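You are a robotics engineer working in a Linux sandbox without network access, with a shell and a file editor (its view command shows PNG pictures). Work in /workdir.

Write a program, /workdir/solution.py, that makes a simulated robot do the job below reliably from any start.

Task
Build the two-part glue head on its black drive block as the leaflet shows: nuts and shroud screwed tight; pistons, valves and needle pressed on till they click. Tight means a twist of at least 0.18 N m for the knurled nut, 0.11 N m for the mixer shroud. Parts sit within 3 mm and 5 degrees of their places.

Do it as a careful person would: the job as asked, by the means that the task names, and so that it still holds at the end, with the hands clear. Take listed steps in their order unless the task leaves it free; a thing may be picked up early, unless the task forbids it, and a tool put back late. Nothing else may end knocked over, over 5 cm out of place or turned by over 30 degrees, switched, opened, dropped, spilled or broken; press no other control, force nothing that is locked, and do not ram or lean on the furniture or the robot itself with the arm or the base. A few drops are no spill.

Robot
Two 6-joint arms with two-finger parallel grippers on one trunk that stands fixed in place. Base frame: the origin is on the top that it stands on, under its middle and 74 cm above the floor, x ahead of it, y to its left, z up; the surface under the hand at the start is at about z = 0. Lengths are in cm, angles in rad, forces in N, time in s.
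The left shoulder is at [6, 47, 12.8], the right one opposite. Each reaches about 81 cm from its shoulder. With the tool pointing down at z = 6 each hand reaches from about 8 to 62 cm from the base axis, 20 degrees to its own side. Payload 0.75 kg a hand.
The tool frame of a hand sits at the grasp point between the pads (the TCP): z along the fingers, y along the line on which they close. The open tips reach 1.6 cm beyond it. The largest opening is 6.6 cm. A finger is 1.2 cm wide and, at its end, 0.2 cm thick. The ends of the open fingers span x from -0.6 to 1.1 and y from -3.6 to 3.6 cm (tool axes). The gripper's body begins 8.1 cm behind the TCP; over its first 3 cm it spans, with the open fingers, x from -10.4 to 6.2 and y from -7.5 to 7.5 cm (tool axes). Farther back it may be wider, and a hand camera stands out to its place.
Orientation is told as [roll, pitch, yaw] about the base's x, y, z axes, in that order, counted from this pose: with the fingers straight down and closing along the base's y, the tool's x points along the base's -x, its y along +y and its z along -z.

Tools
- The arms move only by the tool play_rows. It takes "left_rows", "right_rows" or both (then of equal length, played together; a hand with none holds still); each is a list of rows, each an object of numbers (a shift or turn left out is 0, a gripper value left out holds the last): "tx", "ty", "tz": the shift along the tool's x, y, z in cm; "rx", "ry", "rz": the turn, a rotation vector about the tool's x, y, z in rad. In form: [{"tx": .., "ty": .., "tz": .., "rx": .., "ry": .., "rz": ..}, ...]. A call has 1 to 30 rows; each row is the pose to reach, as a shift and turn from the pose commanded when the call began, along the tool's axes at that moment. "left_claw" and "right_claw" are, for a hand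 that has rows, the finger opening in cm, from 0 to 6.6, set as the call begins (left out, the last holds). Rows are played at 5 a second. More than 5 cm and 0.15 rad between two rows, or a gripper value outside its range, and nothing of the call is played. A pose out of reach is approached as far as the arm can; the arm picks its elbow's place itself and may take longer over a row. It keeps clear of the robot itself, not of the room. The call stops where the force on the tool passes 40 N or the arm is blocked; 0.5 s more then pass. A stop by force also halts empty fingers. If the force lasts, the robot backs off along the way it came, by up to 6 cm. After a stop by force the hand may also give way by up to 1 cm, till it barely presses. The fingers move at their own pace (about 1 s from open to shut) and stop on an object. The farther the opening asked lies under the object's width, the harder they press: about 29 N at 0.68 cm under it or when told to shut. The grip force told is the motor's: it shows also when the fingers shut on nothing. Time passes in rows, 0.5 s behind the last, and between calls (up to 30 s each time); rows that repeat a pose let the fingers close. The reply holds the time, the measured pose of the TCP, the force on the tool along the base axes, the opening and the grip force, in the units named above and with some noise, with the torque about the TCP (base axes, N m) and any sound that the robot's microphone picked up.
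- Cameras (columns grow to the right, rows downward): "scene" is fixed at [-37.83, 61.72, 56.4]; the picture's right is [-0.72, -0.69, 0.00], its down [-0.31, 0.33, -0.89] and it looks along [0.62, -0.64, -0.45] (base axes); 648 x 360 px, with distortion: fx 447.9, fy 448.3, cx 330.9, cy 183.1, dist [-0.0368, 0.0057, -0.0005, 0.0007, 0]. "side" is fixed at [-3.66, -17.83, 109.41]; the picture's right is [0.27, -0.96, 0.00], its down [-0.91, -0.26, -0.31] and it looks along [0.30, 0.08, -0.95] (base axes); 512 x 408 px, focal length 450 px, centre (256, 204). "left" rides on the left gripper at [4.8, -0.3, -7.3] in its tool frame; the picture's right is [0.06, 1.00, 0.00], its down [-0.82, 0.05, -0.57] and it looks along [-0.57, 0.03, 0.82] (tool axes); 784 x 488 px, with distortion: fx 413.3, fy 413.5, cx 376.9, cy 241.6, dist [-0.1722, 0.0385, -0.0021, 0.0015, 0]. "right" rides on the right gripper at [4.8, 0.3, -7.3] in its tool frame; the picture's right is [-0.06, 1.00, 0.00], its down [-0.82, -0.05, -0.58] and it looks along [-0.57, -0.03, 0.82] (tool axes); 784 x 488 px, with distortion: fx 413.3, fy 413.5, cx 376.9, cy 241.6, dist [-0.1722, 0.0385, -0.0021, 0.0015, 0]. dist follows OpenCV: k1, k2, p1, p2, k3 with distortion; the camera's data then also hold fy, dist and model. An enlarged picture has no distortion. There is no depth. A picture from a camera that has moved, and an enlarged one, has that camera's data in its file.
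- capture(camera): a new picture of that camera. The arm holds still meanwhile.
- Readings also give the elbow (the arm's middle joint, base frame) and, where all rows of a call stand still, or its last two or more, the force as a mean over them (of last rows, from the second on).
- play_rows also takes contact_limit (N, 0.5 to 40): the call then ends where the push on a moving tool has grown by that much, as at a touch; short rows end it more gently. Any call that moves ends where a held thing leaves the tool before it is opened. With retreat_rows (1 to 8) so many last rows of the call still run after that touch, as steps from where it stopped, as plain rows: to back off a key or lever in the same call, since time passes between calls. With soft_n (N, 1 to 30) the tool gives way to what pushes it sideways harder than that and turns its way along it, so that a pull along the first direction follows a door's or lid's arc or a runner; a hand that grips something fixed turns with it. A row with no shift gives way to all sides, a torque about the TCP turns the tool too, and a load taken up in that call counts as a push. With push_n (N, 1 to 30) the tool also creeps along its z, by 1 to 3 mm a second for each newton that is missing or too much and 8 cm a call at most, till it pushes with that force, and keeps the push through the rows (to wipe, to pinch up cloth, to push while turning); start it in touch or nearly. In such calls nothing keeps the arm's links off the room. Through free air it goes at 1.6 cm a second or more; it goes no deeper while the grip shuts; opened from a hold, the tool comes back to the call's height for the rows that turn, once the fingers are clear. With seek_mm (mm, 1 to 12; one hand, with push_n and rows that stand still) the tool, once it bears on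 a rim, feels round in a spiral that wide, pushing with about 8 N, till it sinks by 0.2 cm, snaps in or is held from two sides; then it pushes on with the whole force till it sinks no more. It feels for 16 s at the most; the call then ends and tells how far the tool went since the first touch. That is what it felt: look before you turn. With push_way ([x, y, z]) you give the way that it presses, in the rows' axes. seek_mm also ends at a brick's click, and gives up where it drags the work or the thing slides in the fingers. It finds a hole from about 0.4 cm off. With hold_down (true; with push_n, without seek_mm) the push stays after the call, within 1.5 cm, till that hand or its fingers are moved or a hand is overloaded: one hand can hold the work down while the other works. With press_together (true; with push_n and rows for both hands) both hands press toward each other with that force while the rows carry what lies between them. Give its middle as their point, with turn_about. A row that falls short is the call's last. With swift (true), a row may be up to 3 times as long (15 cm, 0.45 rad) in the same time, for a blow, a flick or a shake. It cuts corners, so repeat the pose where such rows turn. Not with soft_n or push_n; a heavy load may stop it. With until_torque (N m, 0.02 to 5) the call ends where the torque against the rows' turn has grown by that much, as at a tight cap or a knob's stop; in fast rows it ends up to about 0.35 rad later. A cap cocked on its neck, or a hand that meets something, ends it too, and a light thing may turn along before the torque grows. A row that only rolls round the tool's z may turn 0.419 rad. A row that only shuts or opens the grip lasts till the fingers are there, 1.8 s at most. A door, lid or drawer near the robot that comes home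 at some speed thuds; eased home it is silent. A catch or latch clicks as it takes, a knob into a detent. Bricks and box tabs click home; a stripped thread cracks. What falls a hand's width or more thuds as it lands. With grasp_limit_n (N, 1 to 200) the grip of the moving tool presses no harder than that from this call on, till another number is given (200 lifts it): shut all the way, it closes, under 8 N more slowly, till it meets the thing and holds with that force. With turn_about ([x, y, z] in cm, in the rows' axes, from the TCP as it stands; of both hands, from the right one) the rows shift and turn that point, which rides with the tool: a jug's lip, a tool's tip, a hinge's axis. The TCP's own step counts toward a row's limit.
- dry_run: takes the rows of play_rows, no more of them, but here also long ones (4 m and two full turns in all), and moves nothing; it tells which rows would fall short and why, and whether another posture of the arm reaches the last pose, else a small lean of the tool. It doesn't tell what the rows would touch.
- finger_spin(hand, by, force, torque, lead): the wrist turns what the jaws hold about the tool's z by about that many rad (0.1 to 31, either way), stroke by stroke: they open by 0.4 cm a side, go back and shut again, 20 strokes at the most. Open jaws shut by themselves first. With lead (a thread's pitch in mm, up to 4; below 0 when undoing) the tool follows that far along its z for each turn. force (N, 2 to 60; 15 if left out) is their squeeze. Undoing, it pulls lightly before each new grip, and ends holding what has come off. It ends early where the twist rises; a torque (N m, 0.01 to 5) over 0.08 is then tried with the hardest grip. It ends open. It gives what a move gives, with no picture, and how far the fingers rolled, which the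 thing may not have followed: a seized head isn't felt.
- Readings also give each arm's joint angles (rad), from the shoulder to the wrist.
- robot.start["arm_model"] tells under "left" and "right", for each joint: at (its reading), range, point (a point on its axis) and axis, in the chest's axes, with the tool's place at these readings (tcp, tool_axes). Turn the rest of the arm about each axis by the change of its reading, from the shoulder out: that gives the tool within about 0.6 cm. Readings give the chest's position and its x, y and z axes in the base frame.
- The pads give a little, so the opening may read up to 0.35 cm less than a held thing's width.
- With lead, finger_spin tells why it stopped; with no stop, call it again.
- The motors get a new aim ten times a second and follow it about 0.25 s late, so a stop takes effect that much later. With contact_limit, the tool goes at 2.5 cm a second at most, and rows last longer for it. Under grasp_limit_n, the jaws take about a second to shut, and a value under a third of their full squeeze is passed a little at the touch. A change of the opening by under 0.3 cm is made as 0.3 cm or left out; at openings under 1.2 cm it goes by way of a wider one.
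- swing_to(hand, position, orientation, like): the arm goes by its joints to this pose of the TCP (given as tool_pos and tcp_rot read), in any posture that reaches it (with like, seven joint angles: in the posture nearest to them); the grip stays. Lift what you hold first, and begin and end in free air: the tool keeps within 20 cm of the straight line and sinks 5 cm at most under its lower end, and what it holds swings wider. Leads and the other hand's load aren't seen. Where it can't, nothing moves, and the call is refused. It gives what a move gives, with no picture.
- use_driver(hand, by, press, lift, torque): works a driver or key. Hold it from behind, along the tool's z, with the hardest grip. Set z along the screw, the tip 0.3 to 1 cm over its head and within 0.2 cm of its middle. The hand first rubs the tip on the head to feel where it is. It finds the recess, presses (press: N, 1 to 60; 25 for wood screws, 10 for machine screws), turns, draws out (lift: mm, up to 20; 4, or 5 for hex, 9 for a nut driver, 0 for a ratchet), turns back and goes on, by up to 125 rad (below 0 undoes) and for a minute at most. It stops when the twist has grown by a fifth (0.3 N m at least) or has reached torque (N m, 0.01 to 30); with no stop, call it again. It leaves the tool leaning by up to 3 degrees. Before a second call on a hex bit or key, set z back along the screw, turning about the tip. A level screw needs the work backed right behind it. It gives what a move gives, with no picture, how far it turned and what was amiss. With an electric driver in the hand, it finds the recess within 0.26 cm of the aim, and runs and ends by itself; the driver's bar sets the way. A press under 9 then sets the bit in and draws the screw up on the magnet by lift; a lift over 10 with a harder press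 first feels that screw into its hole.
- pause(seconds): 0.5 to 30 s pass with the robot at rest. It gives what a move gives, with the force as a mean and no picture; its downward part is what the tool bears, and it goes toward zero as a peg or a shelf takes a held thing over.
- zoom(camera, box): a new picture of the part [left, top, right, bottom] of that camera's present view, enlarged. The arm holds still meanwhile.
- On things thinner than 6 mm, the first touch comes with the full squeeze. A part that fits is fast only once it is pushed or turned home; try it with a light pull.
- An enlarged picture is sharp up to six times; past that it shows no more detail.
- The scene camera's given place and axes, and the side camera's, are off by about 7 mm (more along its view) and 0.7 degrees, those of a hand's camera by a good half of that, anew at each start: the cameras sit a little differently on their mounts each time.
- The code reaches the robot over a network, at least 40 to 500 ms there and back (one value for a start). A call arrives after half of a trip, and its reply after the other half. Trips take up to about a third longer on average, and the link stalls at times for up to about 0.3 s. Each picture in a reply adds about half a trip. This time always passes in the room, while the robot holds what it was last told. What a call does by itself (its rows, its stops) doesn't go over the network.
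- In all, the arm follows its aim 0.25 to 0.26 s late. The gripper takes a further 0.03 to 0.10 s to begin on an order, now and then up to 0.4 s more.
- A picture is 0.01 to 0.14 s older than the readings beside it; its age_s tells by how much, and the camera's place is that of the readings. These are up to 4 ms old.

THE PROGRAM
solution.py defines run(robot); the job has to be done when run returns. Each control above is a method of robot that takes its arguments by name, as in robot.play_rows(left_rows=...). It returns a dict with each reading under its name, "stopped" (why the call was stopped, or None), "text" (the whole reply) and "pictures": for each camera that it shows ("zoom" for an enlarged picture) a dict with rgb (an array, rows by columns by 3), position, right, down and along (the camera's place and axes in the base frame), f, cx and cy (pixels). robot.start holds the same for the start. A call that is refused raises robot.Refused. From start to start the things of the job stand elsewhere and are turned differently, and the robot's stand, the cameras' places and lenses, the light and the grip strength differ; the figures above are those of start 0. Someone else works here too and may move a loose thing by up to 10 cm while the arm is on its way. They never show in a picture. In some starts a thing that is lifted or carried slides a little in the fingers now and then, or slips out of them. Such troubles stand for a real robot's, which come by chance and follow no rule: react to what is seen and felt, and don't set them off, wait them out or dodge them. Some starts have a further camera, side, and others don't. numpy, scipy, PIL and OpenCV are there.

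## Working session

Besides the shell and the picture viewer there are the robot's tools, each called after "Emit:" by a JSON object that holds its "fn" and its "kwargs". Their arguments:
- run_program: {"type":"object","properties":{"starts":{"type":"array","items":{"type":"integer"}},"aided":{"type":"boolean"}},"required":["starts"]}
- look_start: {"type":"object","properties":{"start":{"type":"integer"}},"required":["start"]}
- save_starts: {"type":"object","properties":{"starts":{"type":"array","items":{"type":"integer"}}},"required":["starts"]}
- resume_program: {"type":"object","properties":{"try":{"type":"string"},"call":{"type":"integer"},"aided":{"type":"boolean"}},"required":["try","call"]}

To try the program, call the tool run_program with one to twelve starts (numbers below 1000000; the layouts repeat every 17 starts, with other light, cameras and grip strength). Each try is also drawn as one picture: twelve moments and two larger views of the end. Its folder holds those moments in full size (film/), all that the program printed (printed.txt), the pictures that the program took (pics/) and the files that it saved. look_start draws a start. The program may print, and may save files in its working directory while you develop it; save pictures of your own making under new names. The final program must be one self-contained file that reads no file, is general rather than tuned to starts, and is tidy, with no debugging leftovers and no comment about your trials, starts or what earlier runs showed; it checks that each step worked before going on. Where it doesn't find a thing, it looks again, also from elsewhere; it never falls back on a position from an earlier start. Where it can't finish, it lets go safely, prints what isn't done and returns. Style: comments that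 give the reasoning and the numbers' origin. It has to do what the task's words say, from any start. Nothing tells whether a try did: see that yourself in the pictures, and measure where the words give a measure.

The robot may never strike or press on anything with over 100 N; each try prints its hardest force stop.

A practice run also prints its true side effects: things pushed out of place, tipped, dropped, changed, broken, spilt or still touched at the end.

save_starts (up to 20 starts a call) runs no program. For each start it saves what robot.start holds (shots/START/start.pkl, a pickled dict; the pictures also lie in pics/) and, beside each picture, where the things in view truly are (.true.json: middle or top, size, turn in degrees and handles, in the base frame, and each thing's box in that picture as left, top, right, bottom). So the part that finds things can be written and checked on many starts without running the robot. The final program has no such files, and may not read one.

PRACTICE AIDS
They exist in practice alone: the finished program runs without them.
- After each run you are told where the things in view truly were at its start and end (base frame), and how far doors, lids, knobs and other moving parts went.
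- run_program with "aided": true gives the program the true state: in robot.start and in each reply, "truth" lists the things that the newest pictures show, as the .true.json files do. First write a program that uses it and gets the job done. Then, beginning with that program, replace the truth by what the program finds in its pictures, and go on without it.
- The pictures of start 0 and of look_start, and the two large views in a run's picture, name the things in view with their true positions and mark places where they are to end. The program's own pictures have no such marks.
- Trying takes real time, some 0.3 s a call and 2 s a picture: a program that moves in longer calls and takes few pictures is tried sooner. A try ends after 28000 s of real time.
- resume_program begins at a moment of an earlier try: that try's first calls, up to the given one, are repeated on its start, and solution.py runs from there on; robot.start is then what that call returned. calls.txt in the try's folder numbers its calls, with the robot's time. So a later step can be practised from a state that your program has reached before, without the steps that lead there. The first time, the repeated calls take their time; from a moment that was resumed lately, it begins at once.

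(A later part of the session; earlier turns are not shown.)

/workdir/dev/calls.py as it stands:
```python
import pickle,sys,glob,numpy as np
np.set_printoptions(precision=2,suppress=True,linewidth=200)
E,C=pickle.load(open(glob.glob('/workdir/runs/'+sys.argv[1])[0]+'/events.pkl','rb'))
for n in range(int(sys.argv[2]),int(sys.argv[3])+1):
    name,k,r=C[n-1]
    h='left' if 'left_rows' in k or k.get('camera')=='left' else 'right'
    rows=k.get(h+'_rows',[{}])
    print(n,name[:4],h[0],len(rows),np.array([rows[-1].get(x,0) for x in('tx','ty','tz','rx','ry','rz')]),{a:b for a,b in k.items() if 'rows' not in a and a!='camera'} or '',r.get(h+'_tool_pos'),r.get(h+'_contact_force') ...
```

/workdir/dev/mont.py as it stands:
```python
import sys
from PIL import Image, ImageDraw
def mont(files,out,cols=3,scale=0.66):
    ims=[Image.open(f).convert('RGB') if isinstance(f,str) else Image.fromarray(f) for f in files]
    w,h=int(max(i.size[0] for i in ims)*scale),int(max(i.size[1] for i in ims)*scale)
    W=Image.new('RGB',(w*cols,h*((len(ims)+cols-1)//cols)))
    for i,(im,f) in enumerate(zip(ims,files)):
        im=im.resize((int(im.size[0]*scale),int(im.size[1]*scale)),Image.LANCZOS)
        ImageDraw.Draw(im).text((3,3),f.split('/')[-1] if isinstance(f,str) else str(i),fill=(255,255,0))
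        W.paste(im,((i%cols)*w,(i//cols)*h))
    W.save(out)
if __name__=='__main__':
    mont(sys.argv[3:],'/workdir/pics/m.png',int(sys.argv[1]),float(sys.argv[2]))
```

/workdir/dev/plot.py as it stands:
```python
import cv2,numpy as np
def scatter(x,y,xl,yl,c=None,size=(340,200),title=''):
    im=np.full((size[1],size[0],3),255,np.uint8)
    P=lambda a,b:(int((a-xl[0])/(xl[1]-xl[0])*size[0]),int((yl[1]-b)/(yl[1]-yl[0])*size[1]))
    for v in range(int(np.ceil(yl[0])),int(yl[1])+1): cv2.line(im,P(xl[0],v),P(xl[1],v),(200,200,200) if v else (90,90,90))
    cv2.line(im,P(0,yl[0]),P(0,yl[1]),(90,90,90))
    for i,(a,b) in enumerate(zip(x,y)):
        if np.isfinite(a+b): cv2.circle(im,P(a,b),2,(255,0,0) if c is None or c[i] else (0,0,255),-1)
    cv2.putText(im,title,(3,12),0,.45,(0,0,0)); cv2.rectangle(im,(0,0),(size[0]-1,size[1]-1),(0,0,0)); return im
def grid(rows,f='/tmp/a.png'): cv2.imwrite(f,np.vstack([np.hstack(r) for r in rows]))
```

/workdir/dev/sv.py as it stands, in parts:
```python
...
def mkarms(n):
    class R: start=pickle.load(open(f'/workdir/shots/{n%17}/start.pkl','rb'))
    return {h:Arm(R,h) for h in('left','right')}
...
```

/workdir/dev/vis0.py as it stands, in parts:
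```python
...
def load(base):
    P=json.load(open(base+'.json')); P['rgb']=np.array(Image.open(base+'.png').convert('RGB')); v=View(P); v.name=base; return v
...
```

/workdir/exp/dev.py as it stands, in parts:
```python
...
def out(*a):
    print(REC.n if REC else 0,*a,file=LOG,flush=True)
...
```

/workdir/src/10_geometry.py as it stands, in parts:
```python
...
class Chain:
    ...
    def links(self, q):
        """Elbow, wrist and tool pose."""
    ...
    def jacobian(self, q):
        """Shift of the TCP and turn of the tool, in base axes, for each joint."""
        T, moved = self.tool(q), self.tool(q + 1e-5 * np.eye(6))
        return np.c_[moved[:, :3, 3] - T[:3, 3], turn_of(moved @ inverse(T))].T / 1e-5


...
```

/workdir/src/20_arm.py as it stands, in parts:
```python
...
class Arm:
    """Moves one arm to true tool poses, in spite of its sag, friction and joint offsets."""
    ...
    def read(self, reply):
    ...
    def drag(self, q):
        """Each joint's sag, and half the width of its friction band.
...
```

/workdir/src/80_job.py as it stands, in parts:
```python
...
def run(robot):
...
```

View /tmp/a.png

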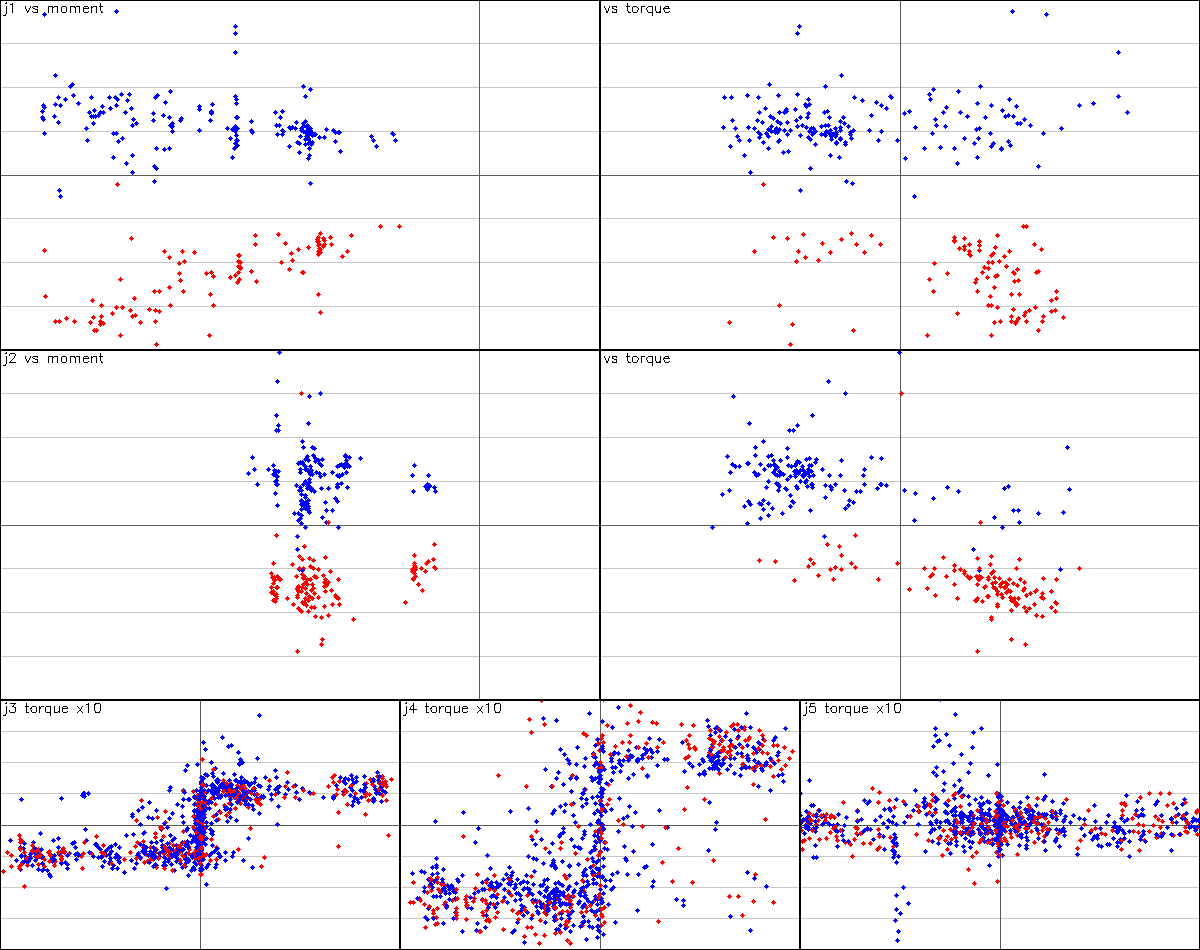

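```bash
cd /workdir/dev; cat > fr2.py <<'E'
import numpy as np
from plot import *
np.set_printoptions(precision=2,suppress=True,linewidth=200)
O=np.load('/tmp/O.npy')
dq,tf,tm,mom,da=[O[:,6*i:6*i+6] for i in range(5)]; left,run,nrows,n,z,op,stop=O[:,30:37].T
tau=tf+tm
prev=np.full_like(tau,np.nan); pstop=np.zeros(len(O))
for i in range(len(O)):
    k=[j for j in range(max(0,i-30),i) if left[j]==left[i] and run[j]==run[i]]
    if k: prev[i]=tau[k[-1]]; pstop[i]=stop[k[-1]]
m0=(np.abs(da).max(1)<.045)&(stop==0)&(pstop==0)&np.isfinite(prev[:,0])
rows=[]
for j in range(5):
    x=(da-dq)[m0,j]; y=(tau-prev)[m0,j]; w=np.ones(len(y))
    for _ in range(30): b=(w*w*x@y)/(w*w*x@x); res=y-b*x; w=1/np.hypot(1,(res/(3*np.median(np.abs(res))))**2)
    print(j,m0.sum(),'K',b,'mad Nm',np.median(np.abs(res)),'mrad',np.median(np.abs(res))/b*1e3, 'inverse K',(w*w*y@y)/(w*w*x@y))
    s=[2,5,5,.6,.6][j]
    rows.append(scatter(x*1000,y/s*3,(-30,30),(-3,3),np.abs(dq[m0,j])>.0012,(500,400),f'j{j} dtau (unit {s/3:.2f}) vs dlag; red=stuck'))
grid([rows[:3],rows[3:]+[rows[0]*0]])
E
OMP_NUM_THREADS=1 python3 fr2.py
```

```text
0 494 K 24.25335964236412 mad Nm 0.19876439258002915 mrad 8.195334399480103 inverse K 519.4458328724683
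1 494 K 145.36846484213166 mad Nm 0.4310229091999475 mrad 2.9650372222616026 inverse K 188.20144592609046
2 494 K 100.11383251415205 mad Nm 0.4666336832565661 mrad 4.6610310637204195 inverse K 255.87749223046055
3 494 K 12.125926482108715 mad Nm 0.07887592130205068 mrad 6.504733590330496 inverse K 60.37958949034196
4 494 K 17.336041329236945 mad Nm 0.13054063628688212 mrad 7.530014136891074 inverse K 74.62394141512806
```

View /tmp/a.png

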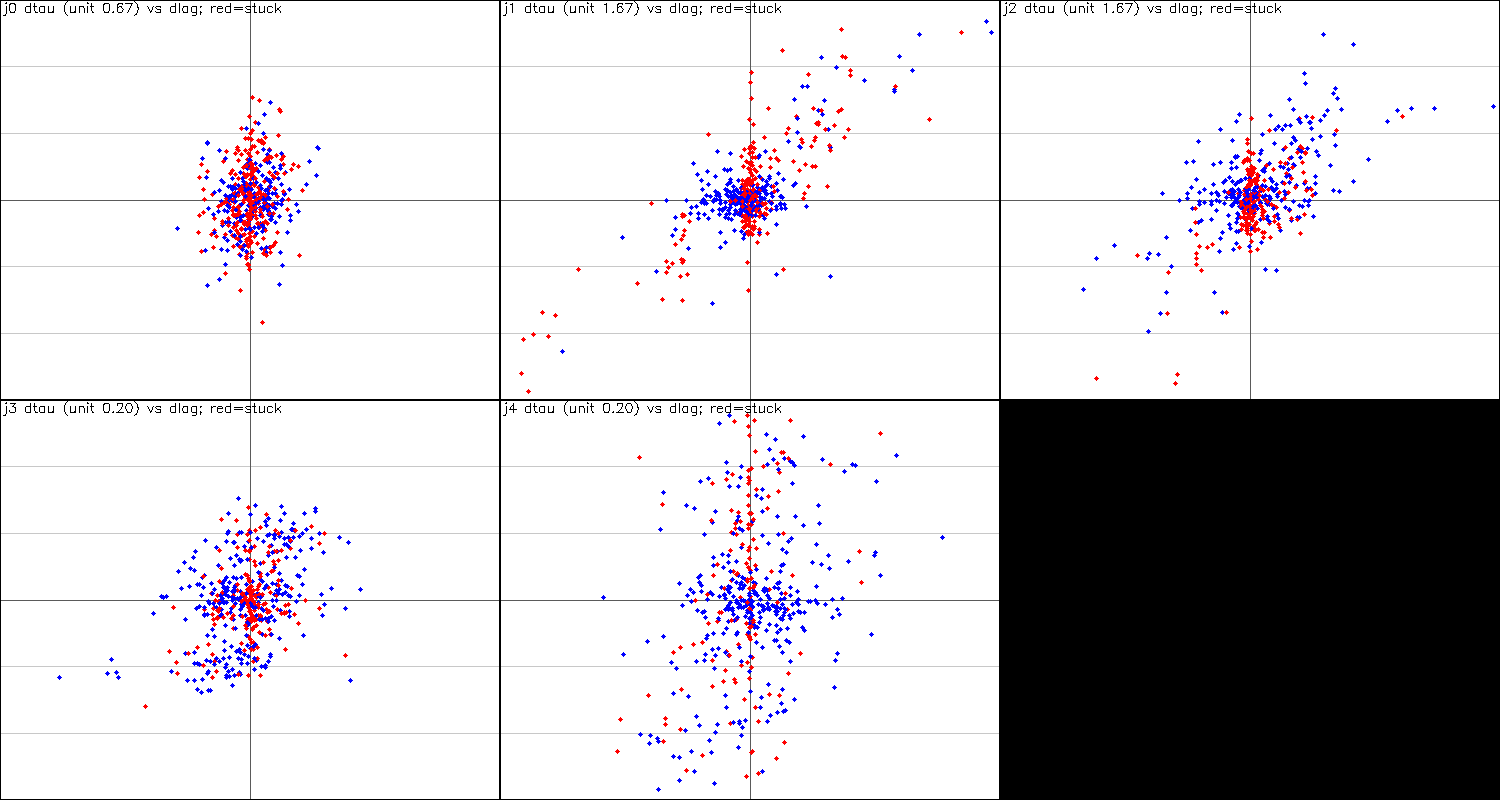

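```bash
cd /workdir/dev; cat > fr3.py <<'E'
import numpy as np
from scipy.optimize import least_squares
np.set_printoptions(precision=2,suppress=True,linewidth=200)
O=np.load('/tmp/O.npy')
dq,tf,tm,mom,da=[O[:,6*i:6*i+6] for i in range(5)]; left,run,nrows,n,z,op,stop=O[:,30:37].T
tau=tf+tm; P=np.full(len(O),-1)
for i in range(len(O)):
    k=[j for j in range(max(0,i-30),i) if left[j]==left[i] and run[j]==run[i]]
    if k: P[i]=k[-1]
m=np.abs(mom[:,1]); one=np.ones(len(O))
hi=np.c_[.06*one,.26+1.28*m,.8*one,.11*one,.23*one]; lo=np.c_[-.06*one,-.39-2.53*m,-1.25*one,-.11*one,-.23*one]
meas=(tau[:,:5]-(hi+lo)/2)/((hi-lo)/2)
f=np.c_[1.6*one,3+11*m,6.5*one,3.2*one,3.6*one]/1000
# tracked slack
tr=np.zeros((len(O),5))
for i in range(len(O)):
    p=tr[P[i]] if P[i]>=0 else np.zeros(5)
    tr[i]=np.where(np.abs(dq[i,:5])>.0012,np.sign(dq[i,:5]),np.clip(p+(da[i,:5]-dq[i,:5])/f[i],-1,1))
free=(meas[:,1]<1.5)&(meas[P,1]<1.5)
m0=(np.abs(da).max(1)<.03)&(stop==0)&(stop[P]==0)&(P>=0)&free&(np.abs(da).max(1)>.001)
print(m0.sum())
def pred(s,j,k=1):
    x=da[:,j]+np.clip(s,-1,1)*f[:,j]*k; return np.sign(x)*np.maximum(np.abs(x)-f[:,j]*k,0)
for j in range(5):
    r=lambda e:'%.2f/%.2f'%(np.sqrt((e[m0]**2).mean())*1e3,np.percentile(np.abs(e[m0]),90)*1e3)
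    print(j,'naive',r(da[:,j]-dq[:,j]),'tracked',[r(pred(tr[P,j],j,k)-dq[:,j]) for k in(.5,.75,1)],'measured',[r(pred(meas[P,j],j,k)-dq[:,j]) for k in(.5,.75,1)],'mix',[r(pred((np.clip(meas[P,j],-1,1)+tr[P,j])/2,j,k)-dq[:,j]) for k in(.5,.75,1)])
E
OMP_NUM_THREADS=1 python3 fr3.py
```

```text
314
0 naive 2.60/4.39 tracked ['2.02/3.38', '1.86/3.14', '1.78/2.88'] measured ['2.20/3.65', '2.11/3.40', '2.07/3.32'] mix ['2.08/3.38', '1.92/3.19', '1.84/2.99']
1 naive 6.01/8.95 tracked ['3.37/5.14', '2.83/4.88', '2.69/4.15'] measured ['3.68/4.95', '3.18/4.95', '2.95/5.16'] mix ['3.49/5.08', '2.92/4.83', '2.68/4.51']
2 naive 4.19/6.85 tracked ['3.58/5.73', '3.63/5.73', '3.76/5.73'] measured ['3.35/5.51', '3.27/5.56', '3.30/5.78'] mix ['3.41/5.83', '3.35/5.78', '3.39/5.67']
3 naive 3.97/6.31 tracked ['3.02/4.92', '3.00/4.82', '3.19/5.36'] measured ['3.11/5.13', '3.05/4.96', '3.18/5.11'] mix ['3.04/5.03', '2.99/4.84', '3.15/5.19']
4 naive 4.91/8.12 tracked ['4.59/7.41', '4.55/7.34', '4.55/7.02'] measured ['4.47/7.43', '4.37/7.43', '4.31/7.13'] mix ['4.51/7.43', '4.43/7.17', '4.39/6.96']
```

```bash
cd /workdir/dev
cat > fr4.py <<'E'
from sv import *
runs=['024_start1','024_start3','025_start7','025_start12','025_start4']
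for i,run in enumerate(runs):
    E,C=pickle.load(open(f'/workdir/runs/{run}/events.pkl','rb'))
    A=mkarms(0); out=[]
    for n,(name,k,r) in enumerate(C):
        if name!='play_rows': continue
        h='left' if 'left_rows' in k else 'right'; a=A[h]; a.true=a.chain; a.read(r); q=a.q.copy()
        axis=a.chain.jacobian(q)[3:,1]; lever=np.cross(axis,a.chain.links(q)[1]-a.chain.shoulder[:3,3])/100
        t=-(lever@a.force+axis@a.torque); m=abs(a.drag(q)[0][1]/.021)
        out.append((n+1,(t-.26-1.28*m)/-lever[2],-lever[2]))
    o=np.array(out); print(run,np.percentile(o[:,1],[25,50,75]),' '.join('%d:%.0f'%(n,f) for n,f,l in o if f>1.6 and n<300))
E
OMP_NUM_THREADS=1 python3 fr4.py
```

```text
024_start1 [-6.9  -1.06  0.11] 99:2 100:12 122:4 123:13 136:2 146:2 158:2 170:6 288:2
024_start3 [-8.03 -1.78  0.04] 101:5 103:8 104:12 125:12 140:2 175:7
025_start7 [-7.52 -1.28  0.  ] 132:5 133:9 134:12 173:5 174:10 175:11
025_start12 [-8.49 -1.81 -0.06] 77:2 130:3 131:2 132:9 133:12 134:18 135:17 136:18
025_start4 [-8.12 -0.63  0.56] 72:6 73:8 74:10 75:12 76:13 77:8
```

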